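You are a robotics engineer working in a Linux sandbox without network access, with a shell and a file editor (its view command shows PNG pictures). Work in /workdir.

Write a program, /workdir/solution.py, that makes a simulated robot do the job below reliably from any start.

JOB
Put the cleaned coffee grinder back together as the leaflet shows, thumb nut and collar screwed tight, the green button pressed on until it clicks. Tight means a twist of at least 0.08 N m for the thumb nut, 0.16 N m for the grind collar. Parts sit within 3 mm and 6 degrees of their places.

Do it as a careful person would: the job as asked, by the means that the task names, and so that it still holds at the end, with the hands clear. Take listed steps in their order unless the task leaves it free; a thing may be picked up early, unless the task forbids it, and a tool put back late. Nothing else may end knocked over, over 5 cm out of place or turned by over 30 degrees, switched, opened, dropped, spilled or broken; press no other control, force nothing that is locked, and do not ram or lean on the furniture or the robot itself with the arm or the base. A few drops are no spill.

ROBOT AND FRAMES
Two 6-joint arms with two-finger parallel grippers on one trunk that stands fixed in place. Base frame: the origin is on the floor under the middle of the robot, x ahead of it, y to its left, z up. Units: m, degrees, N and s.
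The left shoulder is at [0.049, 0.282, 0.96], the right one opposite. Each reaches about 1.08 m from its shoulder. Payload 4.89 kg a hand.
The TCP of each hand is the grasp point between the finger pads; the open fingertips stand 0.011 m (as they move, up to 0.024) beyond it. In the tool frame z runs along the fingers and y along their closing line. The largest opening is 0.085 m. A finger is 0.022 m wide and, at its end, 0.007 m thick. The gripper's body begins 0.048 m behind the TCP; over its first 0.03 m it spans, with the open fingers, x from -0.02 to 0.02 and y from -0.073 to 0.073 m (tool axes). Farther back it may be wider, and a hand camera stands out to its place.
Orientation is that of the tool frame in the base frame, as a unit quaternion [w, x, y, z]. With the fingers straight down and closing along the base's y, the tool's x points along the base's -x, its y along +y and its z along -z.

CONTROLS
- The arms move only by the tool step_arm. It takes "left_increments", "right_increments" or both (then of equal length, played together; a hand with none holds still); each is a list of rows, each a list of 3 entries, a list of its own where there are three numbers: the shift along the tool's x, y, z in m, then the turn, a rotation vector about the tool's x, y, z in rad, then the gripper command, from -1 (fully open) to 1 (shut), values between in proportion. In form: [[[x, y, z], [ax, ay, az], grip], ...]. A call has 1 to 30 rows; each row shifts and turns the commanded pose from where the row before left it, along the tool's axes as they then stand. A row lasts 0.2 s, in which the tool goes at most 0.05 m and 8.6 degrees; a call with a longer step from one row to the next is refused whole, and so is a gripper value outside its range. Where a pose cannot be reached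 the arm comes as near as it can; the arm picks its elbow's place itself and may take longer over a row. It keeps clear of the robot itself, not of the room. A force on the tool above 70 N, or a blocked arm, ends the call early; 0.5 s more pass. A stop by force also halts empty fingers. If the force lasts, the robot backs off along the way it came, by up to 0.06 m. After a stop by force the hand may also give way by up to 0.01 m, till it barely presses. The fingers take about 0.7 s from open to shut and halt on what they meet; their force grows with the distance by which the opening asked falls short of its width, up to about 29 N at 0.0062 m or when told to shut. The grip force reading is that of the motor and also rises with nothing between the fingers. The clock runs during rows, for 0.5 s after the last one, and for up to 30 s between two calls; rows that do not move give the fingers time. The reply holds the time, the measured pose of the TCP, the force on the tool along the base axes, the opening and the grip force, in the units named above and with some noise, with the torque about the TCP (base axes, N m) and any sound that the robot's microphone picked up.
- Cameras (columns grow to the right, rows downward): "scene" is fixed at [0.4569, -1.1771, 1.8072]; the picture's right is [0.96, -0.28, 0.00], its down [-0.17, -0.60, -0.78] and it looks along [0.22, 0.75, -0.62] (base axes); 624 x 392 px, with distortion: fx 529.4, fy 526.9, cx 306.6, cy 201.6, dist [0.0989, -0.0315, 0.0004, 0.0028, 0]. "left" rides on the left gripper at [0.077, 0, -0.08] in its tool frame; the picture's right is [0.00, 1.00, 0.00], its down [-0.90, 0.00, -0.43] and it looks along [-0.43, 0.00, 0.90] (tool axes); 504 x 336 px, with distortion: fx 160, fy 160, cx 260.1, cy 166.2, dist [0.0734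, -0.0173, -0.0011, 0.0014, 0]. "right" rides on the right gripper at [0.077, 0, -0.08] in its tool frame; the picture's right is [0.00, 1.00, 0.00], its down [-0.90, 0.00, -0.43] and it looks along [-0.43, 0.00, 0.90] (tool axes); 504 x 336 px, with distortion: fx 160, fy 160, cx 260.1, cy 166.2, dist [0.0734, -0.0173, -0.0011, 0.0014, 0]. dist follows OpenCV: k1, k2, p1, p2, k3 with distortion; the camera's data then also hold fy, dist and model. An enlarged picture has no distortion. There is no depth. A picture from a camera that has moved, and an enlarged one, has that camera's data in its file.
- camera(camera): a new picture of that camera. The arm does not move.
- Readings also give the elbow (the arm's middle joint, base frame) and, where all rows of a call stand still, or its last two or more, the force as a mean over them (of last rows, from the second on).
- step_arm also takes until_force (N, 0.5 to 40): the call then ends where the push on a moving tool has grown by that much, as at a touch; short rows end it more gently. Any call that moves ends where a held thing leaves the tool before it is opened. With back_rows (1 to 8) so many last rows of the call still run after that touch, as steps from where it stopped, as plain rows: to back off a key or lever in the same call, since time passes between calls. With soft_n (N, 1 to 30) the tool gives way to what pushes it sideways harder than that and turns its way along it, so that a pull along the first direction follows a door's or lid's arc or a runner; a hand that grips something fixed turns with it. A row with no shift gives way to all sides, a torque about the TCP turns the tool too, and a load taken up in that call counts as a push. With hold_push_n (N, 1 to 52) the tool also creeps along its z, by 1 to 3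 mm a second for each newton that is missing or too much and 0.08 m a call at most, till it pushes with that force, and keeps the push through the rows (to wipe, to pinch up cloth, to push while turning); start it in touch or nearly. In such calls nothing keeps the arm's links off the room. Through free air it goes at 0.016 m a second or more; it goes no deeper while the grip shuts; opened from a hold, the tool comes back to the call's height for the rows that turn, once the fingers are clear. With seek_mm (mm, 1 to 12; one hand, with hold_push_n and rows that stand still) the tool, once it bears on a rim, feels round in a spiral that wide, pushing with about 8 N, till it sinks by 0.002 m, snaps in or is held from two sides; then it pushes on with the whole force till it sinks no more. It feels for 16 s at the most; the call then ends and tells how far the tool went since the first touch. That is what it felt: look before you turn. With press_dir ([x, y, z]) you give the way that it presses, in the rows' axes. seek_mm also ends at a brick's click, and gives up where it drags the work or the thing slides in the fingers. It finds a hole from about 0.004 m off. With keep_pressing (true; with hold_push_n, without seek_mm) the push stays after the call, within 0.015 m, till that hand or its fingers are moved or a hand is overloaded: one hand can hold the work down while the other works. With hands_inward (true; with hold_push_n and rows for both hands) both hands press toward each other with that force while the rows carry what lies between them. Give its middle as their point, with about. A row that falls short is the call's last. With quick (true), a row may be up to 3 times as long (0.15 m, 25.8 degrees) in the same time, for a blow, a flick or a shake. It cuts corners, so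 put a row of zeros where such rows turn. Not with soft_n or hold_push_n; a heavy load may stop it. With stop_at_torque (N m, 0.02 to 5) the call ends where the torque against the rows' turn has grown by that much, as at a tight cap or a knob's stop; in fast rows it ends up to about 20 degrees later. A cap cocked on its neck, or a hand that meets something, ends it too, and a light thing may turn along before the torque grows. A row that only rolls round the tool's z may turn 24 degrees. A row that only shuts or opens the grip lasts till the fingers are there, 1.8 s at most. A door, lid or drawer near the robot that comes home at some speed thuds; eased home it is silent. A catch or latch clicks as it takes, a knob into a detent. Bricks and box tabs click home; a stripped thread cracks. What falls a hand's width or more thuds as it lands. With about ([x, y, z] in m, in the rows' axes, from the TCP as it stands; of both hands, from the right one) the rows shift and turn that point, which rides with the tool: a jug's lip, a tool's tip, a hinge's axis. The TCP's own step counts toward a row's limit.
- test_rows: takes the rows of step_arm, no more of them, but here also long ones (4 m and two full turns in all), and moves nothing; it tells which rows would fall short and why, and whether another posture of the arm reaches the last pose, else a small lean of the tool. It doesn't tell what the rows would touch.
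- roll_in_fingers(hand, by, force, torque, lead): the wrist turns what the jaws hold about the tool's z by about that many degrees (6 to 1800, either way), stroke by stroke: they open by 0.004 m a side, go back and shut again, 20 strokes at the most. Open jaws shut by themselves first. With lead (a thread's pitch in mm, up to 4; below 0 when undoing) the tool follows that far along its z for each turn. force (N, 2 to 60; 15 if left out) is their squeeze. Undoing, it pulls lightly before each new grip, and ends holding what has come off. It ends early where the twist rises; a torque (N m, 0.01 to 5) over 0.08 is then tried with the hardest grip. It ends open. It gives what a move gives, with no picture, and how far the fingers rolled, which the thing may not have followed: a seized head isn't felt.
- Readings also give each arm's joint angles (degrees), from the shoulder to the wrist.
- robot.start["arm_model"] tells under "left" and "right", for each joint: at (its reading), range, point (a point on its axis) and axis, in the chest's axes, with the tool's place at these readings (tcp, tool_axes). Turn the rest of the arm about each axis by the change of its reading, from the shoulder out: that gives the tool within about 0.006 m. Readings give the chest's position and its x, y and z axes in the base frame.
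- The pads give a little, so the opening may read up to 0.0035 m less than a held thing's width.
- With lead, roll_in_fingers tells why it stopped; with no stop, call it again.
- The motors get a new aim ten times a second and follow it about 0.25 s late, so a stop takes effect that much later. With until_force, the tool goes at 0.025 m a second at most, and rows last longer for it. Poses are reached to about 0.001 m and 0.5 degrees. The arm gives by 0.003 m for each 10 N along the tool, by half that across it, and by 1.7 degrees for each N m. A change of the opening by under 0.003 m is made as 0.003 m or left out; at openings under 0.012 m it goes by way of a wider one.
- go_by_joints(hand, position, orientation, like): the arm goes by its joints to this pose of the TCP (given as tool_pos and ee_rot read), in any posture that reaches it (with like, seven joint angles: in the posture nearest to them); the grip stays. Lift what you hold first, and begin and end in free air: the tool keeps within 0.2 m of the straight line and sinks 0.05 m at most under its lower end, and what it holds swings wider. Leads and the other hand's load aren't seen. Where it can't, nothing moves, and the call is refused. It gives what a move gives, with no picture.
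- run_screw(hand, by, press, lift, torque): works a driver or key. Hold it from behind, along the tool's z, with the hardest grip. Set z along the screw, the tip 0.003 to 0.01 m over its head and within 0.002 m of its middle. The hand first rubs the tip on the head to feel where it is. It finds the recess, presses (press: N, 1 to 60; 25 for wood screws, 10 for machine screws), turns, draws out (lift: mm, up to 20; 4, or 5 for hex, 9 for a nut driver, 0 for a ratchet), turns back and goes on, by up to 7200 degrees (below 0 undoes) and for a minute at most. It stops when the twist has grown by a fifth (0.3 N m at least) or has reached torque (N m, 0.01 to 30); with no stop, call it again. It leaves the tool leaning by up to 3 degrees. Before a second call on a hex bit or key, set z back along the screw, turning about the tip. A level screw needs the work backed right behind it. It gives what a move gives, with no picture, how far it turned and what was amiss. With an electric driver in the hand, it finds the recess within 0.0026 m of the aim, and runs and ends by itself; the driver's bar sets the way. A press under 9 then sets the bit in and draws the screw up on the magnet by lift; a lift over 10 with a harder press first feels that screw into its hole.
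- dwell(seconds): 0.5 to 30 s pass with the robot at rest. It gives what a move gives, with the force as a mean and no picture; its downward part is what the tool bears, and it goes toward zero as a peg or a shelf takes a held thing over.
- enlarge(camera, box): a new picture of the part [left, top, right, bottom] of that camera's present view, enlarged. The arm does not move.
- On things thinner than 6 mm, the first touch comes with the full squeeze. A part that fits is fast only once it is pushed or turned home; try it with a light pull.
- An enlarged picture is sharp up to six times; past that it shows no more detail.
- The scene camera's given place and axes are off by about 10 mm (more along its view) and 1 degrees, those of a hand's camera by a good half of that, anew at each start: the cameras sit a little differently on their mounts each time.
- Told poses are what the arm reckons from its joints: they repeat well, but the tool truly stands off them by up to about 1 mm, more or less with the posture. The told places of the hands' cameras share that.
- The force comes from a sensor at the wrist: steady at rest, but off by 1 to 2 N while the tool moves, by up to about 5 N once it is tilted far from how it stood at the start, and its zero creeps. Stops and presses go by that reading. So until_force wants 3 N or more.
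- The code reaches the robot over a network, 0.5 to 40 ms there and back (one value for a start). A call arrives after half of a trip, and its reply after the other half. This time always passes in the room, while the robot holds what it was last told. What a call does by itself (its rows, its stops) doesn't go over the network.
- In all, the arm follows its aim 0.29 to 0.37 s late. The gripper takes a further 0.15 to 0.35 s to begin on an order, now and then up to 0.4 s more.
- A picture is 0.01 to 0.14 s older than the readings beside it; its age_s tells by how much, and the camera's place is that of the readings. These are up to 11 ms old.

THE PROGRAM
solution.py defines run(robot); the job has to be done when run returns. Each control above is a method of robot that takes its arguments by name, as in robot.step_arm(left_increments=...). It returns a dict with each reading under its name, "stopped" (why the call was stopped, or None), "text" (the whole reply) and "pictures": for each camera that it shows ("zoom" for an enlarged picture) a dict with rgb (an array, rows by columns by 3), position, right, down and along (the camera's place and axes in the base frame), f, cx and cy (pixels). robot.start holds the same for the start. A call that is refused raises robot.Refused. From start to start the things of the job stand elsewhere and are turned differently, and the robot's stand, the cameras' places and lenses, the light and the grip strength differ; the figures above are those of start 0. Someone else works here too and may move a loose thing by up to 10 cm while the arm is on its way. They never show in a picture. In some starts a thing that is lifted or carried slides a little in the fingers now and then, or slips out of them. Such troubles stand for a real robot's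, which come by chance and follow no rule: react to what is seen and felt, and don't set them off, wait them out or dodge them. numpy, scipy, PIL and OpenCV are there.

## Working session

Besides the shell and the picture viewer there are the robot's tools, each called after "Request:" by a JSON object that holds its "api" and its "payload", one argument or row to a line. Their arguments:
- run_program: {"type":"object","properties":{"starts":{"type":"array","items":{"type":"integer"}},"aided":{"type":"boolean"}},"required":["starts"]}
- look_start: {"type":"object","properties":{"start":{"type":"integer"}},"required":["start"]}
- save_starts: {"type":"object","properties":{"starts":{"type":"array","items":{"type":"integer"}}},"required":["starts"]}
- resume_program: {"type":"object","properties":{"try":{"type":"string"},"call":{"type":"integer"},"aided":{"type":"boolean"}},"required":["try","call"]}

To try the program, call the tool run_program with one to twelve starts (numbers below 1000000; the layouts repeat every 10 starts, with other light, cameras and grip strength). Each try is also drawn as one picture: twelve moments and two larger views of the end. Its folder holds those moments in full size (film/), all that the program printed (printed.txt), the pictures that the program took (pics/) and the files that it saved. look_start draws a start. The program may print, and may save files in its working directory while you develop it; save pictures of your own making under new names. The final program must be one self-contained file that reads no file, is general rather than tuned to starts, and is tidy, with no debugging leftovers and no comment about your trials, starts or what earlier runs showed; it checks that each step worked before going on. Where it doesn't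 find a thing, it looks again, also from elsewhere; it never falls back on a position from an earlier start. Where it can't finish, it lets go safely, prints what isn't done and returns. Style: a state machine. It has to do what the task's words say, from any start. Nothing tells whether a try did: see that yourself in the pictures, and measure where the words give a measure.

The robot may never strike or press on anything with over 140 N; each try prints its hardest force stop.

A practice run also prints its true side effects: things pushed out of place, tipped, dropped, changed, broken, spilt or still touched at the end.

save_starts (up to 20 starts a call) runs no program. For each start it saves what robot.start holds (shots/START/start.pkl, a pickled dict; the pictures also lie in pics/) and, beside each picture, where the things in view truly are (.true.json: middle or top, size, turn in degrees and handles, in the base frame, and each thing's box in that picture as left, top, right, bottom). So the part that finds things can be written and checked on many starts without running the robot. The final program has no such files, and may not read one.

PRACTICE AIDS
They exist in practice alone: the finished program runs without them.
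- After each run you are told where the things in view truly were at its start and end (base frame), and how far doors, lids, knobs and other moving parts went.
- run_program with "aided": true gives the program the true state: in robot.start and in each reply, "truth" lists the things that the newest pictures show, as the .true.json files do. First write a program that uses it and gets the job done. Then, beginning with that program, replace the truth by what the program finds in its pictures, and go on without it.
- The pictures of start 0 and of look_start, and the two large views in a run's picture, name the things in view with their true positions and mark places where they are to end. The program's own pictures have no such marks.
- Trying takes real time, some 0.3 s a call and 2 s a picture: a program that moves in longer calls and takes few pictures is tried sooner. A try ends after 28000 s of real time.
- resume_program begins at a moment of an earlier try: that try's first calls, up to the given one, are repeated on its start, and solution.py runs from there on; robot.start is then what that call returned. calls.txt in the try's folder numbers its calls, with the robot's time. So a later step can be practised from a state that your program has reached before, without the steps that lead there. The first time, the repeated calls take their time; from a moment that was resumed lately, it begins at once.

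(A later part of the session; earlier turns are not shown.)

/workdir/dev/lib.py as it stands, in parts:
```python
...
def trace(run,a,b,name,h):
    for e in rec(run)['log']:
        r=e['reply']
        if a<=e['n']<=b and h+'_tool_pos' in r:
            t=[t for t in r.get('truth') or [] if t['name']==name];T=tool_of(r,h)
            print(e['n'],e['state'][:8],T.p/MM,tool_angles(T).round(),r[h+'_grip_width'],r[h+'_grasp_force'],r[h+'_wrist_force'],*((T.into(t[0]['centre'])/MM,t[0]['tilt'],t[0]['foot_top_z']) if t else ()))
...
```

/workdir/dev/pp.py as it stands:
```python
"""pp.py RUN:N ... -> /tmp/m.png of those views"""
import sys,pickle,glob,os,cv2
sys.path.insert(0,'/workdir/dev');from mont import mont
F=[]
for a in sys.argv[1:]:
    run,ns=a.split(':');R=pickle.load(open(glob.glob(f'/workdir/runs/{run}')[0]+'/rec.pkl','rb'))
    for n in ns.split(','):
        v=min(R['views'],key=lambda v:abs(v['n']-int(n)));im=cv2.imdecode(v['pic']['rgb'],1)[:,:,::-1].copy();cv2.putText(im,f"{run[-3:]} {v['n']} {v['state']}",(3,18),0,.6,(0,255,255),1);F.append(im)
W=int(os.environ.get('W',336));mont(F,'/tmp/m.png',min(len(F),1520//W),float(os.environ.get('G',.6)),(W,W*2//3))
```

Request:
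{"api": "run_program", "payload": {
  "starts": [40,41,42,43,44,45,46,47,48,49],
  "aided": true
}}

```text
start 40: the program ran to its end; ended at 782 s after 361 calls; force stops 0; side effects: none; picture: runs/029_start40/film.png
truly, at the start (base frame, m): grinder body middle [0.762, -0.008, 0.917], turned 81.0 degrees; paddle wheel middle [0.906, 0.119, 0.828], turned 94.0 degrees; cone burr middle [0.662, 0.183, 0.831], turned -159.0 degrees; ring burr middle [0.879, 0.443, 0.835], turned 49.0 degrees; gasket middle [0.847, 0.344, 0.827], turned -137.0 degrees; bean hopper middle [0.751, -0.294, 0.864], turned 88.0 degrees; finger guard middle [0.908, 0.214, 0.849], turned 73.0 degrees; hopper lid middle [0.81, -0.542, 0.836], turned -64.0 degrees; grounds cup middle [0.968, 0.05, 0.857], turned -6.0 degrees; thumb nut middle [0.837, -0.399, 0.829], turned 148.0 degrees; grind collar middle [0.7, 0.387, 0.847], turned -159.0 degrees; start button middle [0.758, 0.159, 0.829], turned 58.0 degrees
truly, at the end (base frame, m): grinder body middle [0.763, -0.008, 0.917], turned 81.0 degrees; paddle wheel middle [0.723, -0.001, 0.978], turned 93.0 degrees; cone burr middle [0.723, -0.001, 0.993], turned -166.0 degrees; ring burr middle [0.723, -0.001, 0.993], turned -97.0 degrees; gasket middle [0.723, -0.001, 1.006], turned -113.0 degrees; bean hopper middle [0.723, -0.001, 1.054], turned 85.0 degrees; finger guard middle [0.724, -0.001, 1.046], turned 71.0 degrees; hopper lid middle [0.723, -0.001, 1.104], turned -21.0 degrees; grounds cup middle [0.808, -0.014, 0.871], turned 51.0 degrees; grind collar middle [0.723, -0.001, 0.997], turned -160.0 degrees; start button middle [0.851, 0.031, 0.844], turned 57.0 degrees
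truly, parts that move: top plan drawer slides from 0 (shut) to 306 (open) mm: 0 at the start, 0 to 0 on the way, 0 at the end; top workshop drawer slides from 0 (shut) to 306 (open) mm: 0 at the start, 0 to 0 on the way, 0 at the end; third plan drawer slides from 0 (shut) to 306 (open) mm: 0 at the start, 0 to 0 on the way, 0 at the end; third workshop drawer slides from 0 (shut) to 306 (open) mm: 0 at the start, 0 to 0 on the way, 0 at the end; top guest drawer slides from 0 (shut) to 306 (open) mm: 0 at the start, 0 to 0 on the way, 0 at the end; third guest drawer slides from 0 (shut) to 306 (open) mm: 0 at the start, 0 to 0 on the way, 0 at the end; top spare drawer slides from 0 (shut) to 306 (open) mm: 0 at the start, 0 to 0 on the way, 0 at the end
last finish:hopper lid calls 361 time 781.5 cpu 53

start 41: the program ran to its end; ended at 183 s after 187 calls; force stops 0; side effects: none; picture: runs/029_start41/film.png
truly, at the start (base frame, m): grinder body middle [0.789, -0.059, 0.917], turned -92.0 degrees; paddle wheel middle [0.82, 0.122, 0.828], turned -105.0 degrees; cone burr middle [0.684, 0.214, 0.831], turned 55.0 degrees; ring burr middle [0.744, 0.42, 0.835], turned 85.0 degrees; gasket middle [0.901, 0.197, 0.827], turned -33.0 degrees; bean hopper middle [0.731, -0.256, 0.864], turned 176.0 degrees; finger guard middle [0.996, 0.195, 0.849], turned 63.0 degrees; hopper lid middle [0.705, -0.476, 0.836], turned 166.0 degrees; grounds cup middle [0.964, 0.103, 0.857], turned -73.0 degrees; thumb nut middle [0.765, -0.368, 0.829], turned 34.0 degrees; grind collar middle [0.77, 0.286, 0.847], turned -44.0 degrees; start button middle [0.863, 0.32, 0.829], turned -4.0 degrees
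truly, at the end (base frame, m): grinder body middle [0.789, -0.059, 0.917], turned -92.0 degrees; paddle wheel middle [0.82, 0.122, 0.828], turned -105.0 degrees; cone burr middle [0.684, 0.214, 0.831], turned 55.0 degrees; ring burr middle [0.744, 0.42, 0.835], turned 85.0 degrees; gasket middle [0.873, 0.207, 0.827], turned -33.0 degrees; bean hopper middle [0.731, -0.256, 0.864], turned 176.0 degrees; finger guard middle [1.041, 0.218, 0.849], turned 7.0 degrees; hopper lid middle [0.705, -0.476, 0.836], turned 166.0 degrees; grounds cup middle [0.954, 0.212, 0.85], turned 15.0 degrees; thumb nut middle [0.765, -0.368, 0.829], turned 34.0 degrees; grind collar middle [0.77, 0.286, 0.847], turned -44.0 degrees; start button middle [0.706, -0.107, 0.844], turned -6.0 degrees
truly, parts that move: top workshop drawer slides from 0 (shut) to 306 (open) mm: 0 at the start, 0 to 0 on the way, 0 at the end; top plan drawer slides from 0 (shut) to 306 (open) mm: 0 at the start, 0 to 0 on the way, 0 at the end; third workshop drawer slides from 0 (shut) to 306 (open) mm: 0 at the start, 0 to 0 on the way, 0 at the end; top guest drawer slides from 0 (shut) to 306 (open) mm: 0 at the start, 0 to 0 on the way, 0 at the end; third plan drawer slides from 0 (shut) to 306 (open) mm: 0 at the start, 0 to 0 on the way, 0 at the end
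last finish:grounds cup calls 187 time 182.5 cpu 57

start 42: the program ran to its end; ended at 607 s after 337 calls; force stops 0; side effects: none; picture: runs/029_start42/film.png
truly, at the start (base frame, m): grinder body middle [0.82, -0.048, 0.917], turned -95.0 degrees; paddle wheel middle [0.73, 0.1, 0.828], turned 35.0 degrees; cone burr middle [0.805, 0.068, 0.831], turned -111.0 degrees; ring burr middle [0.876, 0.087, 0.835], turned -9.0 degrees; gasket middle [0.994, 0.011, 0.827], turned -77.0 degrees; bean hopper middle [0.711, -0.205, 0.864], turned -74.0 degrees; finger guard middle [0.746, 0.324, 0.849], turned -161.0 degrees; hopper lid middle [0.642, -0.528, 0.836], turned 164.0 degrees; grounds cup middle [1.001, 0.223, 0.857], turned -166.0 degrees; thumb nut middle [0.753, -0.358, 0.829], turned 104.0 degrees; grind collar middle [0.825, 0.235, 0.847], turned 112.0 degrees; start button middle [0.901, 0.177, 0.829], turned 84.0 degrees
truly, at the end (base frame, m): grinder body middle [0.817, -0.052, 0.917], turned -96.0 degrees; paddle wheel middle [0.857, -0.057, 0.978], turned 41.0 degrees; cone burr middle [0.857, -0.056, 0.993], turned -100.0 degrees; ring burr middle [0.876, 0.087, 0.835], turned -9.0 degrees; gasket middle [0.994, 0.011, 0.827], turned -77.0 degrees; bean hopper middle [0.711, -0.205, 0.864], turned -74.0 degrees; finger guard middle [0.746, 0.324, 0.849], turned -161.0 degrees; hopper lid middle [0.642, -0.528, 0.836], turned 164.0 degrees; grounds cup middle [0.773, -0.046, 0.871], turned -171.0 degrees; thumb nut middle [0.857, -0.057, 1.013], turned 6.0 degrees; grind collar middle [0.825, 0.235, 0.847], turned 112.0 degrees; start button middle [0.73, -0.095, 0.844], turned 86.0 degrees
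truly, parts that move: top workshop drawer slides from 0 (shut) to 306 (open) mm: 0 at the start, 0 to 0 on the way, 0 at the end; top plan drawer slides from 0 (shut) to 306 (open) mm: 0 at the start, 0 to 0 on the way, 0 at the end; third workshop drawer slides from 0 (shut) to 306 (open) mm: 0 at the start, 0 to 0 on the way, 0 at the end; third plan drawer slides from 0 (shut) to 306 (open) mm: 0 at the start, 0 to 0 on the way, 0 at the end; top guest drawer slides from 0 (shut) to 306 (open) mm: 0 at the start, 0 to 0 on the way, 0 at the end; third guest drawer slides from 0 (shut) to 306 (open) mm: 0 at the start, 0 to 0 on the way, 0 at the end
last finish:thumb nut calls 336 time 606.8 cpu 68

start 43: the program ran to its end; ended at 791 s after 364 calls; force stops 0; side effects: none; picture: runs/029_start43/film.png
truly, at the start (base frame, m): grinder body middle [0.736, -0.102, 0.917], turned -98.0 degrees; paddle wheel middle [0.943, -0.124, 0.828], turned -55.0 degrees; cone burr middle [0.801, 0.029, 0.831], turned -63.0 degrees; ring burr middle [0.92, 0.197, 0.835], turned 102.0 degrees; gasket middle [0.77, 0.264, 0.827], turned -87.0 degrees; bean hopper middle [0.674, -0.278, 0.864], turned -85.0 degrees; finger guard middle [0.936, 0.083, 0.849], turned 27.0 degrees; hopper lid middle [0.62, -0.617, 0.836], turned 76.0 degrees; grounds cup middle [0.905, 0.333, 0.857], turned -126.0 degrees; thumb nut middle [0.626, -0.383, 0.829], turned 29.0 degrees; grind collar middle [0.652, 0.098, 0.847], turned -73.0 degrees; start button middle [0.727, 0.167, 0.829], turned 28.0 degrees; leaflet middle [0.859, -0.486, 0.955], turned -97.0 degrees
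truly, at the end (base frame, m): grinder body middle [0.736, -0.102, 0.917], turned -98.0 degrees; paddle wheel middle [0.776, -0.108, 0.978], turned -57.0 degrees; cone burr middle [0.775, -0.108, 0.993], turned -65.0 degrees; ring burr middle [0.776, -0.108, 0.993], turned 81.0 degrees; gasket middle [0.776, -0.108, 1.006], turned -87.0 degrees; bean hopper middle [0.776, -0.108, 1.054], turned -84.0 degrees; finger guard middle [0.776, -0.109, 1.046], turned 26.0 degrees; hopper lid middle [0.776, -0.109, 1.104], turned 121.0 degrees; grounds cup middle [0.691, -0.096, 0.871], turned -141.0 degrees; grind collar middle [0.775, -0.108, 0.997], turned -74.0 degrees; start button middle [0.649, -0.143, 0.844], turned 28.0 degrees
truly, parts that move: top workshop drawer slides from 0 (shut) to 306 (open) mm: 0 at the start, 0 to 0 on the way, 0 at the end; top plan drawer slides from 0 (shut) to 306 (open) mm: 0 at the start, 0 to 0 on the way, 0 at the end; third workshop drawer slides from 0 (shut) to 306 (open) mm: 0 at the start, 0 to 0 on the way, 0 at the end; third plan drawer slides from 0 (shut) to 306 (open) mm: 0 at the start, 0 to 0 on the way, 0 at the end; top guest drawer slides from 0 (shut) to 306 (open) mm: 0 at the start, 0 to 0 on the way, 0 at the end; third guest drawer slides from 0 (shut) to 306 (open) mm: 0 at the start, 0 to 0 on the way, 0 at the end
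last finish:hopper lid calls 364 time 791.3 cpu 41

start 44: the program ran to its end; ended at 745 s after 372 calls; force stops 0; side effects: none; picture: runs/029_start44/film.png
truly, at the start (base frame, m): grinder body middle [0.793, 0.203, 0.917], turned -82.0 degrees; paddle wheel middle [0.98, 0.251, 0.828], turned 77.0 degrees; cone burr middle [0.732, 0.579, 0.831], turned -163.0 degrees; ring burr middle [0.598, 0.583, 0.835], turned -4.0 degrees; gasket middle [0.637, 0.33, 0.827], turned -74.0 degrees; bean hopper middle [0.736, 0.014, 0.864], turned -65.0 degrees; finger guard middle [0.733, 0.345, 0.849], turned 144.0 degrees; hopper lid middle [0.77, -0.127, 0.836], turned -72.0 degrees; grounds cup middle [0.683, 0.436, 0.857], turned -57.0 degrees; thumb nut middle [0.861, -0.207, 0.829], turned -106.0 degrees; grind collar middle [0.848, 0.365, 0.847], turned 49.0 degrees; start button middle [0.776, 0.495, 0.829], turned 120.0 degrees
truly, at the end (base frame, m): grinder body middle [0.793, 0.203, 0.917], turned -82.0 degrees; paddle wheel middle [0.832, 0.209, 0.978], turned 77.0 degrees; cone burr middle [0.832, 0.209, 0.993], turned -158.0 degrees; ring burr middle [0.832, 0.208, 0.993], turned -82.0 degrees; gasket middle [0.832, 0.208, 1.006], turned -75.0 degrees; bean hopper middle [0.833, 0.208, 1.054], turned -65.0 degrees; finger guard middle [0.833, 0.207, 1.046], turned 145.0 degrees; hopper lid middle [0.834, 0.208, 1.104], turned -64.0 degrees; grounds cup middle [0.748, 0.196, 0.871], turned -70.0 degrees; thumb nut middle [0.832, 0.208, 1.009], turned -106.0 degrees; grind collar middle [0.832, 0.208, 0.997], turned 50.0 degrees; start button middle [0.72, 0.14, 0.844], turned 120.0 degrees
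truly, parts that move: top workshop drawer slides from 0 (shut) to 306 (open) mm: 0 at the start, 0 to 0 on the way, 0 at the end; top plan drawer slides from 0 (shut) to 306 (open) mm: 0 at the start, 0 to 0 on the way, 0 at the end; third workshop drawer slides from 0 (shut) to 306 (open) mm: 0 at the start, 0 to 0 on the way, 0 at the end; third plan drawer slides from 0 (shut) to 306 (open) mm: 0 at the start, 0 to 0 on the way, 0 at the end; top guest drawer slides from 0 (shut) to 306 (open) mm: 0 at the start, 0 to 0 on the way, 0 at the end; third guest drawer slides from 0 (shut) to 306 (open) mm: 0 at the start, 0 to 0 on the way, 0 at the end; top spare drawer slides from 0 (shut) to 306 (open) mm: 0 at the start, 0 to 0 on the way, 0 at the end
last finish:hopper lid calls 372 time 745.0 cpu 40

start 45: the program ran to its end; ended at 210 s after 161 calls; force stops 0; side effects: none; picture: runs/029_start45/film.png
truly, at the start (base frame, m): grinder body middle [0.795, -0.243, 0.917], turned 82.0 degrees; paddle wheel middle [0.843, 0.034, 0.828], turned 123.0 degrees; cone burr middle [0.806, 0.219, 0.831], turned 40.0 degrees; ring burr middle [0.823, -0.085, 0.835], turned 165.0 degrees; gasket middle [1.014, -0.002, 0.827], turned -164.0 degrees; bean hopper middle [0.677, -0.461, 0.864], turned 69.0 degrees; finger guard middle [0.727, 0.148, 0.849], turned 75.0 degrees; hopper lid middle [0.627, -0.636, 0.836], turned 177.0 degrees; grounds cup middle [0.907, -0.099, 0.857], turned 96.0 degrees; thumb nut middle [0.662, -0.198, 0.829], turned -79.0 degrees; grind collar middle [0.984, 0.194, 0.847], turned -129.0 degrees; start button middle [0.846, -0.033, 0.829], turned -164.0 degrees
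truly, at the end (base frame, m): grinder body middle [0.795, -0.243, 0.917], turned 82.0 degrees; paddle wheel middle [0.843, 0.034, 0.828], turned 123.0 degrees; cone burr middle [0.806, 0.219, 0.831], turned 40.0 degrees; ring burr middle [0.823, -0.085, 0.835], turned 165.0 degrees; gasket middle [1.014, -0.002, 0.827], turned -164.0 degrees; bean hopper middle [0.677, -0.461, 0.864], turned 69.0 degrees; finger guard middle [0.727, 0.148, 0.849], turned 75.0 degrees; hopper lid middle [0.627, -0.636, 0.836], turned 177.0 degrees; grounds cup middle [0.907, -0.099, 0.857], turned 96.0 degrees; thumb nut middle [0.662, -0.198, 0.829], turned -79.0 degrees; grind collar middle [0.984, 0.194, 0.847], turned -129.0 degrees; start button middle [0.883, -0.202, 0.844], turned -119.0 degrees
truly, parts that move: top plan drawer slides from 0 (shut) to 306 (open) mm: 0 at the start, 0 to 0 on the way, 0 at the end; top workshop drawer slides from 0 (shut) to 306 (open) mm: 0 at the start, 0 to 0 on the way, 0 at the end; third plan drawer slides from 0 (shut) to 306 (open) mm: 0 at the start, 0 to 0 on the way, 0 at the end; third workshop drawer slides from 0 (shut) to 306 (open) mm: 0 at the start, 0 to 0 on the way, 0 at the end
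last finish:grounds cup calls 161 time 210.1 cpu 48

start 46: the program ran to its end; ended at 911 s after 450 calls; force stops 0; side effects: none; picture: runs/029_start46/film.png
truly, at the start (base frame, m): grinder body middle [0.797, 0.066, 0.917], turned -66.0 degrees; paddle wheel middle [0.969, 0.019, 0.828], turned 29.0 degrees; cone burr middle [0.967, 0.297, 0.831], turned 85.0 degrees; ring burr middle [0.741, 0.369, 0.835], turned 162.0 degrees; gasket middle [0.827, 0.416, 0.827], turned 29.0 degrees; bean hopper middle [0.735, -0.186, 0.864], turned -103.0 degrees; finger guard middle [0.916, 0.439, 0.849], turned -167.0 degrees; hopper lid middle [0.772, -0.511, 0.836], turned -72.0 degrees; grounds cup middle [0.849, 0.29, 0.857], turned 43.0 degrees; thumb nut middle [0.67, -0.088, 0.829], turned -66.0 degrees; grind collar middle [0.968, 0.15, 0.847], turned 94.0 degrees; start button middle [0.647, 0.012, 0.829], turned -134.0 degrees
truly, at the end (base frame, m): grinder body middle [0.783, 0.077, 0.917], turned -64.0 degrees; bean hopper middle [0.819, 0.095, 1.054], turned -100.0 degrees; finger guard middle [0.819, 0.094, 1.046], turned -155.0 degrees; hopper lid middle [0.819, 0.094, 1.104], turned -73.0 degrees; grounds cup middle [0.742, 0.056, 0.871], turned 52.0 degrees; grind collar middle [0.819, 0.094, 0.997], turned 98.0 degrees; start button middle [0.734, -0.006, 0.844], turned -138.0 degrees
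truly, parts that move: top plan drawer slides from 0 (shut) to 306 (open) mm: 0 at the start, 0 to 0 on the way, 0 at the end; third plan drawer slides from 0 (shut) to 306 (open) mm: 0 at the start, 0 to 0 on the way, 0 at the end; top guest drawer slides from 0 (shut) to 306 (open) mm: 0 at the start, 0 to 0 on the way, 0 at the end; top workshop drawer slides from 0 (shut) to 306 (open) mm: 0 at the start, 0 to 0 on the way, 0 at the end; third workshop drawer slides from 0 (shut) to 306 (open) mm: 0 at the start, 0 to 0 on the way, 0 at the end; top spare drawer slides from 0 (shut) to 306 (open) mm: 0 at the start, 0 to 0 on the way, 0 at the end; third guest drawer slides from 0 (shut) to 306 (open) mm: 0 at the start, 0 to 0 on the way, 0 at the end
last finish:hopper lid calls 450 time 911.3 cpu 91

start 47: the program ran to its end; ended at 217 s after 176 calls; force stops 0; side effects: none; picture: runs/029_start47/film.png
truly, at the start (base frame, m): grinder body middle [0.818, -0.096, 0.917], turned -81.0 degrees; paddle wheel middle [0.744, 0.237, 0.828], turned -22.0 degrees; cone burr middle [0.714, 0.014, 0.831], turned 72.0 degrees; ring burr middle [0.78, 0.114, 0.835], turned -18.0 degrees; gasket middle [1.005, 0.001, 0.827], turned 114.0 degrees; bean hopper middle [0.758, -0.268, 0.864], turned -18.0 degrees; finger guard middle [0.902, 0.345, 0.849], turned -34.0 degrees; hopper lid middle [0.836, -0.596, 0.836], turned -16.0 degrees; grounds cup middle [0.959, 0.13, 0.857], turned 103.0 degrees; thumb nut middle [0.819, -0.395, 0.829], turned -174.0 degrees; grind collar middle [0.749, 0.347, 0.847], turned -131.0 degrees; start button middle [0.719, 0.167, 0.829], turned 24.0 degrees
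truly, at the end (base frame, m): grinder body middle [0.818, -0.096, 0.917], turned -81.0 degrees; paddle wheel middle [0.744, 0.237, 0.828], turned -22.0 degrees; cone burr middle [0.714, 0.014, 0.831], turned 72.0 degrees; ring burr middle [0.78, 0.114, 0.835], turned -18.0 degrees; gasket middle [1.005, 0.001, 0.827], turned 114.0 degrees; bean hopper middle [0.758, -0.268, 0.864], turned -18.0 degrees; finger guard middle [0.902, 0.345, 0.849], turned -34.0 degrees; hopper lid middle [0.836, -0.596, 0.836], turned -16.0 degrees; grounds cup middle [0.959, 0.13, 0.857], turned 103.0 degrees; thumb nut middle [0.819, -0.395, 0.829], turned -174.0 degrees; grind collar middle [0.749, 0.347, 0.847], turned -131.0 degrees; start button middle [0.747, -0.161, 0.844], turned 26.0 degrees
truly, parts that move: top workshop drawer slides from 0 (shut) to 306 (open) mm: 0 at the start, 0 to 0 on the way, 0 at the end; top plan drawer slides from 0 (shut) to 306 (open) mm: 0 at the start, 0 to 0 on the way, 0 at the end; third workshop drawer slides from 0 (shut) to 306 (open) mm: 0 at the start, 0 to 0 on the way, 0 at the end; third plan drawer slides from 0 (shut) to 306 (open) mm: 0 at the start, 0 to 0 on the way, 0 at the end; top guest drawer slides from 0 (shut) to 306 (open) mm: 0 at the start, 0 to 0 on the way, 0 at the end
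last finish:grounds cup calls 176 time 217.4 cpu 48

start 48: the program ran to its end; ended at 330 s after 214 calls; force stops 0; side effects: none; picture: runs/029_start48/film.png
truly, at the start (base frame, m): grinder body middle [0.809, 0.144, 0.917], turned 96.0 degrees; paddle wheel middle [0.74, 0.367, 0.828], turned 87.0 degrees; cone burr middle [0.718, 0.494, 0.831], turned -156.0 degrees; ring burr middle [0.859, 0.337, 0.835], turned 136.0 degrees; gasket middle [0.809, 0.595, 0.827], turned 151.0 degrees; bean hopper middle [0.765, -0.041, 0.864], turned -73.0 degrees; finger guard middle [0.756, 0.274, 0.849], turned -124.0 degrees; hopper lid middle [0.752, -0.259, 0.836], turned 72.0 degrees; grounds cup middle [1.018, 0.26, 0.857], turned 5.0 degrees; thumb nut middle [0.775, -0.144, 0.829], turned -30.0 degrees; grind collar middle [0.803, 0.48, 0.847], turned -19.0 degrees; start button middle [0.952, 0.391, 0.829], turned -126.0 degrees
truly, at the end (base frame, m): grinder body middle [0.809, 0.145, 0.917], turned 96.0 degrees; paddle wheel middle [0.769, 0.14, 0.978], turned 84.0 degrees; cone burr middle [0.77, 0.14, 0.993], turned -166.0 degrees; ring burr middle [0.859, 0.337, 0.835], turned 136.0 degrees; gasket middle [0.809, 0.595, 0.827], turned 151.0 degrees; bean hopper middle [0.765, -0.041, 0.864], turned -73.0 degrees; finger guard middle [0.756, 0.274, 0.849], turned -124.0 degrees; hopper lid middle [0.752, -0.259, 0.836], turned 72.0 degrees; grounds cup middle [0.854, 0.15, 0.871], turned -60.0 degrees; thumb nut middle [0.775, -0.144, 0.829], turned -30.0 degrees; grind collar middle [0.803, 0.48, 0.847], turned -19.0 degrees; start button middle [0.884, 0.205, 0.844], turned -164.0 degrees
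truly, parts that move: top workshop drawer slides from 0 (shut) to 306 (open) mm: 0 at the start, 0 to 0 on the way, 0 at the end; top plan drawer slides from 0 (shut) to 306 (open) mm: 0 at the start, 0 to 0 on the way, 0 at the end; third workshop drawer slides from 0 (shut) to 306 (open) mm: 0 at the start, 0 to 0 on the way, 0 at the end; third plan drawer slides from 0 (shut) to 306 (open) mm: 0 at the start, 0 to 0 on the way, 0 at the end; top guest drawer slides from 0 (shut) to 306 (open) mm: 0 at the start, 0 to 0 on the way, 0 at the end; third guest drawer slides from 0 (shut) to 306 (open) mm: 0 at the start, 0 to 0 on the way, 0 at the end
last finish:thumb nut calls 214 time 329.5 cpu 44

start 49: the program ran to its end; ended at 679 s after 345 calls; force stops 1, the hardest at 117 N; side effects: grinder seal is still touched; picture: runs/029_start49/film.png
truly, at the start (base frame, m): grinder body middle [0.864, 0.03, 0.917], turned 59.0 degrees; paddle wheel middle [0.645, 0.296, 0.828], turned -55.0 degrees; cone burr middle [0.717, 0.486, 0.831], turned -46.0 degrees; ring burr middle [0.726, 0.236, 0.835], turned 75.0 degrees; gasket middle [0.851, 0.297, 0.827], turned 149.0 degrees; bean hopper middle [0.703, -0.193, 0.864], turned 165.0 degrees; finger guard middle [0.802, 0.373, 0.849], turned 90.0 degrees; hopper lid middle [0.698, -0.476, 0.836], turned -121.0 degrees; grounds cup middle [0.867, 0.196, 0.857], turned 35.0 degrees; thumb nut middle [0.683, -0.318, 0.829], turned -105.0 degrees; grind collar middle [0.956, 0.346, 0.847], turned 174.0 degrees; start button middle [0.661, 0.105, 0.829], turned 74.0 degrees
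truly, at the end (base frame, m): grinder body middle [0.814, 0.104, 0.917], turned 44.0 degrees; paddle wheel middle [0.786, 0.132, 0.978], turned -57.0 degrees; cone burr middle [0.786, 0.132, 0.993], turned -54.0 degrees; ring burr middle [0.786, 0.132, 0.993], turned 45.0 degrees; gasket middle [0.477, 0.513, 1.179], turned 164.0 degrees; bean hopper middle [0.703, -0.193, 0.864], turned 165.0 degrees; finger guard middle [0.802, 0.373, 0.849], turned 90.0 degrees; hopper lid middle [0.698, -0.476, 0.836], turned -121.0 degrees; grounds cup middle [0.852, 0.064, 0.871], turned 28.0 degrees; thumb nut middle [0.786, 0.132, 1.009], turned -98.0 degrees; grind collar middle [0.956, 0.346, 0.847], turned 174.0 degrees; start button middle [0.907, 0.082, 0.844], turned 81.0 degrees
truly, parts that move: top plan drawer slides from 0 (shut) to 306 (open) mm: 0 at the start, 0 to 0 on the way, 0 at the end; third plan drawer slides from 0 (shut) to 306 (open) mm: 0 at the start, 0 to 0 on the way, 0 at the end; top workshop drawer slides from 0 (shut) to 306 (open) mm: 0 at the start, 0 to 0 on the way, 0 at the end; top guest drawer slides from 0 (shut) to 306 (open) mm: 0 at the start, 0 to 0 on the way, 0 at the end; third workshop drawer slides from 0 (shut) to 306 (open) mm: 0 at the start, 0 to 0 on the way, 0 at the end; third guest drawer slides from 0 (shut) to 306 (open) mm: 0 at the start, 0 to 0 on the way, 0 at the end
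last finish:gasket calls 345 time 678.8 cpu 83
```

```bash
cd /workdir; for s in 41 45 47; do echo "--- $s"; dev/lg 029_start$s '==== grounds cup' 28; done
```

```text
--- 41
[56] plan ==== grounds cup left [-165. 30. 0.] 55 1.17 None
[56] approach seen grounds cup [-0.18 -0.17] 0.8
[59] grasp width 0.056 30.9 [ 0.98 -0.22 1.6 ] [-0.22 -0.54 0.29]
[62] carry [63] stop: row 5 (left hand): the held thing left the tool
 [63] >> heard: thud
grounds cup: it slipped out of the fingers
[63] recover [64] survey grinder scores [(0.47), (0.47), (0.28), (0.24)] 0.58 [28. 10. 0.]
[72] search seen hopper lid [ 0.2 -0.07] 0.84
missing ['grounds cup']
[90] search seen grounds cup [9.61 3.01] 0.25
missing ['grounds cup']
[102] search seen grounds cup [2.95 6.17] 0.2
missing ['grounds cup']
[113] search seen grounds cup [ 1.49 -0.01] 0.3
missing ['grounds cup']
[125] plan [125] search seen grounds cup [0.54 0.04] 0.29
missing ['grounds cup']
[137] plan [137] search seen grounds cup [7.69 4.1 ] 0.3
missing ['grounds cup']
[150] plan [150] search seen grounds cup [-1.12 1.06] 0.34
missing ['grounds cup']
[161] plan [161] search seen grounds cup [-0.19 0.3 ] 0.28
missing ['grounds cup']
[173] plan [173] search seen grounds cup [ 1.17 -0.59] 0.33
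missing ['grounds cup']
[185] plan [185] give_up [185] finish Not done: still to be fitted are grounds cup, paddle wheel, cone burr, thumb nut, ring burr, gasket, grind collar, bean hopper, finger guard, hopper lid
--- 45
[54] plan ==== grounds cup right [ 22.5 -10. 0. ] 55 1.61 None
[54] approach seen grounds cup [ 0.72 -0.57] 0.52
[59] plan [59] search seen finger guard [0.13 0.25] 0.94
[81] plan ==== grounds cup right [ 22.5 -10. 0. ] 55 1.61 None
[81] approach seen grounds cup [ 0.7 -0.11] 0.46
[87] plan [87] search seen grounds cup [-0.95 0.6 ] 0.74
[100] plan ==== grounds cup right [ 22.5 -10. 0. ] 55 1.61 None
[100] approach seen grounds cup [ 1.2 -0.02] 0.43
[106] plan [106] search seen grounds cup [0.1 0.67] 0.58
[120] plan ==== grounds cup right [ 22.5 -10. 0. ] 55 1.61 None
[120] approach way out [-12.8 7.82 0. ]
[127] plan [127] search seen grounds cup [-1.27 0.31] 0.8
[140] plan ==== grounds cup right [ 22.5 -10. 0. ] 55 1.6 None
[140] approach seen grounds cup [0.93 0.41] 0.43
[146] plan [146] search seen grounds cup [-0.79 0.37] 0.78
[159] give_up [159] finish Not done: still to be fitted are grounds cup, paddle wheel, cone burr, thumb nut, ring burr, gasket, grind collar, bean hopper, finger guard, hopper lid.
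--- 47
[55] plan ==== grounds cup left [150. 20. 0.] 55 0.64 None
[55] approach seen grounds cup [-1.14 -0.92] 0.49
[61] plan [61] search seen hopper lid [ 0.25 -0.17] 0.92
[84] plan ==== grounds cup left [150. 20. 0.] 55 0.64 None
[84] approach seen grounds cup [-1.13 -0.35] 0.49
[92] plan [92] search seen grounds cup [2.04 0.19] 0.41
missing ['grounds cup']
[105] search seen grounds cup [ 0.34 -0.41] 0.66
[116] plan ==== grounds cup left [150. 20. 0.] 55 0.64 None
[116] approach seen grounds cup [-1.62 -0.67] 0.46
[123] plan [123] search seen grounds cup [-0.72 -0.44] 0.7
[136] plan ==== grounds cup left [150. 20. 0.] 55 0.64 None
[136] approach seen grounds cup [-1.4 -1.08] 0.42
[142] plan [142] search seen grounds cup [-0.52 -0.07] 0.72
[155] plan ==== grounds cup left [150. 20. 0.] 55 0.64 None
[155] approach seen grounds cup [-1.11 -0.3 ] 0.48
[162] plan [162] search missing ['grounds cup']
[174] give_up [174] finish Not done: still to be fitted are grounds cup, paddle wheel, cone burr, thumb nut, ring burr, gasket, grind collar, bean hopper, finger guard, hopper lid.
```

```bash
cd /workdir; echo "--- 48"; dev/lg 029_start48 '==== cone' 36; echo "--- 42"; sed -n '/==== thumb nut/,$p' runs/029_start42/log.txt | sed 's/np.float64//g; s/  */ /g' | cut -c1-200 | head -60; echo "--- 49"; dev/lg 029_start49 '==== gasket' 40
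```

```text
--- 48
[94] plan ==== cone burr left [0. 0. 0.] 26.5 0.02 None
[94] approach seen cone burr [ 0.53 -0.83] 0.89
 counter [ 0.44 0.59 -1.47] [0. 0. 1.]
 width 0.0267 31.8 [-0.08 -0.05 0.6 ] [0.24 0.79 0.23]
[103] carry [104] align grinder [0.11 0.02 0.01] 0.0 0.91
 in hand [ 0.06 0.81 -0.61] 0.0 0.87
[108] seat down [0.25 0.12 5.38] [-0.2 0. 0.1]
[109] release [111] check sits [0.09 0.03 0.55] 0.0 0.87 False
 truth xy [ 0.69 -0.9 ] z [162. 180.] tilt 0 yaw 98 body [0.809, 0.145] 96.0
[112] plan ==== thumb nut left [-75. -10. -0.] 19 0.35 None
[112] approach seen thumb nut [-12. -12.] 0.0
[117] plan [117] search seen hopper lid [ 0.25 -0.09] 0.9
[136] plan ==== thumb nut left [-75. -10. -0.] 19 0.35 None
[136] approach seen thumb nut [-12. -12.] 0.0
[142] plan [142] search seen thumb nut [0.14 0.13] 0.96
[155] plan ==== thumb nut left [-75. -10. -0.] 19 0.37 None
[155] approach seen thumb nut [-12. -12.] 0.0
[161] plan [161] search seen thumb nut [0.3 0.34] 0.91
[174] plan ==== thumb nut left [-75. -10. -0.] 19 0.37 None
[174] approach seen thumb nut [-12. -12.] 0.0
[180] plan [180] search seen thumb nut [ 0.18 -0.1 ] 0.97
[193] plan ==== thumb nut left [-75. -10. -0.] 19 0.35 None
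[193] approach seen thumb nut [-12. -12.] 0.0
[199] plan [199] search seen thumb nut [0.14 0.02] 0.92
[212] give_up [212] finish Not done: still to be fitted are thumb nut, ring burr, gasket, grind collar, bean hopper, finger guard, hopper lid.
--- 42
[115] plan ==== thumb nut right [-142.5 20. 0. ] 19 0.47 None
[115] approach seen thumb nut [-0.2 0.12] 0.81
[120] grasp width 0.0185 29.6 [-0.36 -0.28 -0.16] [ 0.01 -0.51 0.74]
[123] carry [124] align grinder [ 0.11 -0.05 -0.19] -0.0 0.89
 in hand [ 0.62 0.61 -0.69] 0.0 0.5
[128] seat [129] stop: row 12 (right hand): touch
 down [-0. -0.02 6.14] [-0.4 0. 0.1]
[129] release [131] check sits [-0.25 -0.11 1.28] 0.0 0.89 True
 truth xy [-0.2 0.5] z [186. 200.] tilt 0 yaw -157 body [0.82, -0.048] -95.0
[132] screw stroke right 15 [ 77.44 -20. -0. ]
 grinder [0.24 0.43 0.03] 0.31 0.89
 turned 105 [ 1.2 -1.6 -0.6] 0.03 0.0185
 turned 210 [ 4.5 -1.5 -0.1] 0.09 0.018
 turned 315 [-0.3 -6.1 -0.1] 0.05 0.018
 turned 420 [-3.7 -4. 0.2] 0.05 0.0185
 turned 525 [ 0.2 -2. -0.8] 0.04 0.0185
 turned 630 [-2.1 1.7 -0.1] 0.07 0.0185
 [164] stop: row 13 (right hand): the torque grew by the amount asked
 turned 723 [-1. -1.1 -0.6] 0.05 0.0187
0.03 0.03 0.05 0.06 0.04 0.07 0.07 0.07 0.04 0.08 0.06 0.0 0.03 0.06 0.06 0.07 0.04 0.03 0.02 0.03 0.06 0.02 0.04 0.04 0.08 0.03 0.05 0.03 0.01 0.01 turned 828 [-1.3 2.3 -1.2] 0.05 0.0187
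thumb nut: row 1 steps farther than a row can; nothing moved
[204] recover [204] survey grinder scores [(0.26), (0.22), (0.19), (0.14)] 0.41 [-3. 2. 0.]
[213] survey grinder scores [(-0.06), (-0.07), (-0.09), (-0.09)] -0.01 [ 8. -8. 0.]
[219] survey grinder scores [(0.37), (0.33), (0.24), (0.21)] 0.5 [17. 12. 0.]
grinder [856.73 -58.1 822.04] 173.583685219474
[225] search seen finger guard [0.27 0.69] 0.96
 seen ring burr [-0.01 0.7 ] 0.95
 seen hopper lid [0.3 0.02] 0.8
 seen gasket [-0.01 0.4 ] 0.98
 seen grind collar [-0.32 1.1 ] 0.74
 seen bean hopper [0.09 0.41] 0.89
 seen thumb nut [ 6. -9.6] 0.0
 seen thumb nut [-0.22 4.84] 0.46
 seen thumb nut [-1.01 8.03] 0.54
 seen thumb nut [ 0.55 -2.14] 0.37
missing []
[245] plan ==== thumb nut right [174.94 20. 0. ] 19 0.46 None
[245] approach seen thumb nut [-2.7 -4.93] 0.92
[249] plan ==== thumb nut right [174.94 20. 0. ] 19 0.46 None
[249] approach seen thumb nut [0.12 0.17] 0.88
[252] grasp width 0.0187 29.4 [-0.17 0.44 -0.09] [-0.21 0.25 -0.58]
 [255] stop: row 3 (right hand): touch
[257] check sits [0.19 0.21 3.86] 0.0 0.87 False
 sits [-0.39 0.23 5.78] 0.0 0.89 False
 truth xy [-0.3 0.79] z [184. 198.] tilt 0 yaw 101 body [0.817, -0.052] -96.0
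[261] plan ==== thumb nut right [-21.42 -20. 0. ] 19 0.85 None
[261] approach seen thumb nut [-0.97 0.49] 0.95
[264] grasp width 0.0187 29.4 [ 0.88 -0.01 0.6 ] [-0.37 0.06 0.38]
 [267] stop: row 3 (right hand): touch
[269] check sits [0.58 0.17 5.76] 0.0 0.95 False
 sits [0.05 0.41 5.08] 0.0 0.94 False
 truth xy [-0.3 0.79] z [184. 198.] tilt 0 yaw 102 body [0.817, -0.052] -96.0
[272] plan ==== thumb nut left [-178.92 30. 0. ] 19 1.17 None
[272] approach seen thumb nut [0.17 2.18] 0.94
[276] grasp width 0.0185 30.0 [0.74 1.45 1.86] [0.24 0.24 0.1 ]
 [279] stop: row 3 (left hand): touch
[281] check sits [-0.22 -1.75 6.71] 0.0 0.94 False
 sits [-0.21 -1.76 6.8 ] 0.0 0.94 False
 truth xy [-0.3 0.79] z [184. 198.] tilt 0 yaw 101 body [0.817, -0.052] -96.0
[286] plan ==== thumb nut right [173.58 20. 0. ] 19 1.46 None
--- 49
[308] plan ==== gasket left [0. 0. 0.] 37 0.02 None
[308] approach seen gasket [ 0.92 -0.5 ] 0.97
[312] grasp counter [ 0.68 -0.23 -4.67] [0.1 0. 0.1]
 width 0.0536 41.4 [0.04 0.23 1.35] [ 0.78 -0.03 2.03]
[317] carry [318] align grinder [0.21 0.27 0.03] 0.53 0.63
 in hand [ 11.58 -0.05 -15.5 ] 9.0 0.47
[321] carry [322] align grinder [ 0.12 -0.1 0.21] -0.73 0.73
 in hand [ 0.32 -0.37 0.13] 0.0 0.43
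 down [ 1.06 4.51 28.68] [ 8.5 -0.4 -3.3]
 [328] stop: row 5 (left hand): it sank and bears again, or is held from two sides
 [328] >> the left tool went since the first touch: [0.0097, -0.0008, -0.0078]
 sought [ 5.56 14.21 21.01] [ 9.69 -0.17 4.49]
[329] carry [330] align grinder [ 0.85 -2.14 0.48] 0.31 0.17
gasket: the grinder is not where it was
[332] recover gasket: there is no bare spot for it
[333] recover gasket: there is no bare spot for it
[334] recover gasket: there is no bare spot for it
[335] recover gasket: there is no bare spot for it
[336] recover gasket: there is no bare spot for it
[337] recover gasket: there is no bare spot for it
[338] recover gasket: there is no bare spot for it
[339] recover gasket: there is no bare spot for it
[340] recover gasket: there is no bare spot for it
[341] give_up gasket: there is no bare spot for it
[344] finish Not done: still to be fitted are gasket, grind collar, bean hopper, finger guard, hopper lid.
```

```bash
cd /workdir; sed -n '/==== gasket/,$p' runs/029_start49/log.txt | grep -n -e 'stop' | cut -c1-250; dev/py <<'E'
import inspect
print(inspect.getsource(trace))
trace('029_start49',311,346,'gasket','left')
E
python3 dev/pp.py 029_start49:312,321,325,332
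```

```text
9:[326] seat    [327] stop: row 2 (left hand): touch
11:   [328] stop: row 5 (left hand): it sank and bears again, or is held from two sides
26:   [342] stop: row 16 (left hand): touch
def trace(run,a,b,name,h):
    for e in rec(run)['log']:
        r=e['reply']
        if a<=e['n']<=b and h+'_tool_pos' in r:
            t=[t for t in r.get('truth') or [] if t['name']==name];T=tool_of(r,h)
            print(e['n'],e['state'][:8],T.p/MM,tool_angles(T).round(),r[h+'_grip_width'],r[h+'_grasp_force'],r[h+'_wrist_force'],*((T.into(t[0]['centre'])/MM,t[0]['tilt'],t[0]['foot_top_z']) if t else ()))

311 approach [848.2 298.3 881.1] [ 0. -0. -0.] 0.0656 0.0 [-0.1, -0.1, 0.1] [-2.69 -1.2  54.11] 0 [0.822, 0.833]
313 grasp:ga [851.  297.1 844.6] [0. 0. 0.] 0.0656 0.0 [0.2, 0.0, -0.1] [-0.14 -0.14 17.6 ] 0 [0.822, 0.833]
314 grasp:ga [850.7 297.  840.6] [0. 0. 0.] 0.0656 0.1 [0.1, 0.0, 0.1] [-0.41 -0.03 13.6 ] 0 [0.822, 0.833]
315 grasp:ga [850.8 297.3 846. ] [0. 0. 0.] 0.0656 0.1 [0.5, 0.0, -0.4] [-0.35 -0.34 19.  ] 0 [0.822, 0.833]
316 grasp:ga [850.8 297.2 847.3] [-0.  0.  0.] 0.0536 41.4 [0.2, 1.7, 2.7] [-0.31 -0.23 17.3 ] 7 [0.821, 0.84]
317 grasp:ga [850.6 296.9 882.2] [-0.  0.  0.] 0.054 40.3 [0.2, 0.0, -0.8] [ 0.5   0.03 17.2 ] 7 [0.856, 0.875]
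318 carry:ga [ 813.8  139.  1072.9] [-1.  0.  0.] 0.0536 40.7 [0.1, 0.3, 0.0] [-0.27 -0.1  16.9 ] 7 [1.046, 1.065]
322 carry:ga [ 823.8   84.3 1040.1] [-1. -8. -0.] 0.0536 41.0 [0.2, 0.4, 0.1] [ 0.35 -0.22 17.24] 10 [1.012, 1.034]
326 align:ga [ 799.4  111.6 1044.6] [ -1. -10.   0.] 0.0536 40.8 [13.0, -2.1, 9.1] [ 0.17 -0.6  16.8 ] 11 [1.016, 1.039]
327 seat:gas [ 800.2  113.1 1041.6] [ -2. -10.   0.] 0.054 40.9 [8.5, -0.4, -3.3] [ 0.05 -0.1  16.83] 11 [1.013, 1.037]
328 seat:gas [ 811.4  113.3 1033.4] [-3. -7.  1.] 0.054 40.6 [0.6, -1.1, -0.7] [ 0.38 -0.6  16.47] 10 [1.006, 1.027]
329 seat:gas [ 811.3  113.4 1040.6] [-3. -7.  1.] 0.054 40.7 [0.2, 0.2, 0.2] [ 0.27 -0.73 16.67] 10 [1.013, 1.034]
330 carry:ga [ 824.2   84.  1039.6] [-1. -9. -0.] 0.0544 41.1 [0.1, 0.6, -0.1] [-0.24 -0.93 16.84] 11 [1.012, 1.034]
333 recover: [ 824.1   84.2 1039.6] [-1. -9. -0.] 0.0544 41.0 [0.1, 0.8, 0.1] [-0.34 -1.13 16.85] 11 [1.012, 1.034]
334 recover: [ 824.1   84.2 1039.7] [-1. -9. -0.] 0.0544 41.3 [0.2, 0.5, 0.0] [-0.33 -1.13 16.95] 11 [1.012, 1.034]
335 recover: [ 824.1   84.1 1039.6] [-1. -9. -0.] 0.0544 40.9 [-0.1, 0.7, 0.0] [ 0.65 -1.05 16.7 ] 11 [1.012, 1.034]
336 recover: [ 824.1   84.1 1039.7] [-1. -9. -0.] 0.0544 40.8 [0.1, 0.5, 0.2] [ 0.66 -1.05 16.8 ] 11 [1.012, 1.034]
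337 recover: [ 824.1   84.2 1039.6] [-1. -9. -0.] 0.0544 41.0 [0.1, 0.4, -0.1] [ 0.64 -1.15 16.7 ] 11 [1.012, 1.034]
338 recover: [ 824.1   84.2 1039.6] [-1. -9. -0.] 0.0544 41.5 [0.0, 0.5, 0.2] [-0.34 -1.13 16.85] 11 [1.012, 1.034]
339 recover: [ 824.1   84.2 1039.7] [-1. -9. -0.] 0.0544 40.8 [0.3, 0.6, -0.1] [-0.33 -1.13 16.95] 11 [1.012, 1.034]
340 recover: [ 824.1   84.2 1039.7] [-1. -9. -0.] 0.0544 40.9 [0.1, 0.5, -0.1] [-0.33 -1.13 16.95] 11 [1.012, 1.034]
341 recover: [ 824.1   84.1 1039.7] [-1. -9. -0.] 0.0548 40.8 [0.1, 0.5, -0.2] [ 0.66 -1.05 16.8 ] 11 [1.012, 1.034]
342 give_up: [823.9  83.9 998.4] [-1. -9. -0.] 0.0548 40.6 [0.7, 0.4, 0.9] [ 0.42 -0.85 16.53] 10 [0.97, 0.993]
343 give_up: [823.8  83.9 998.8] [-1. -9. -0.] 0.0672 0.4 [0.4, 0.3, 1.0] [-0.55  9.21 16.05] 13 [0.971, 0.995]
344 give_up: [ 823.5   84.  1034.3] [-1. -9. -0.] 0.0664 0.0 [0.3, 0.0, 0.0] [-0.01 14.08 20.54] 20 [0.999, 1.028]
345 finish:g [ 480.3  499.2 1200.5] [15.  0.  0.] 0.0664 0.1 [0.5, -0.5, -0.2] [-0.41 14.18 21.5 ] 19 [1.163, 1.196]
```

View /tmp/m.png

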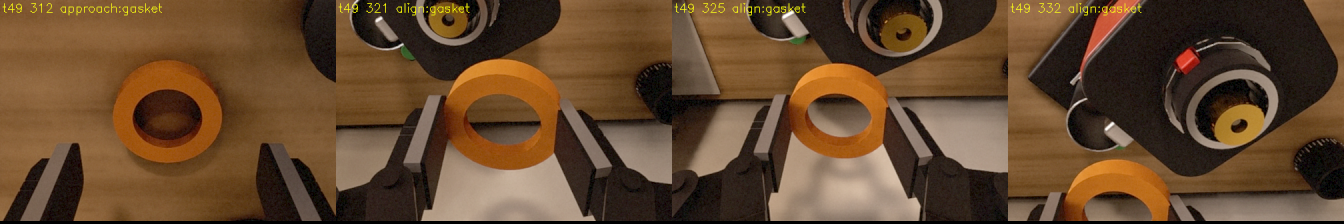

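```bash
cd /workdir; cat runs/029_start49/printed.txt | tail -5; dev/py <<'E'
for e in rec('029_start49')['log']:
    r=e['reply']
    if 'stops so far' in r['text']:
        l=[x for x in r['text'].split('\n') if 'stops so far' in x][0]
        if e['n']<400 and ('0' not in l[-3:]):
            print(e['n'],e['state'],l,r['stopped']); break
for e in rec('029_start49')['log']:
    r=e['reply']
    if r['stopped'] and 'as was asked' not in r['stopped']: print(e['n'],e['state'],r['stopped'][:200])
E
```

```text
last finish:gasket calls 345 time 678.8 cpu 83
268 approach:ring burr stops so far: 1, the hardest at 117 N stopped in row 5 (left hand): the force on the tool passed its limit at 117 N (the readings are from after the stop); the commanded pose is now the measured one
239 screw:thumb nut stopped in row 18 (left hand): the torque grew by the amount asked; the commanded pose is now the measured one
268 approach:ring burr stopped in row 5 (left hand): the force on the tool passed its limit at 117 N (the readings are from after the stop); the commanded pose is now the measured one
328 seat:gasket stopped in row 5 (left hand): it sank and bears again, or is held from two sides; the commanded pose is now the measured one
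```

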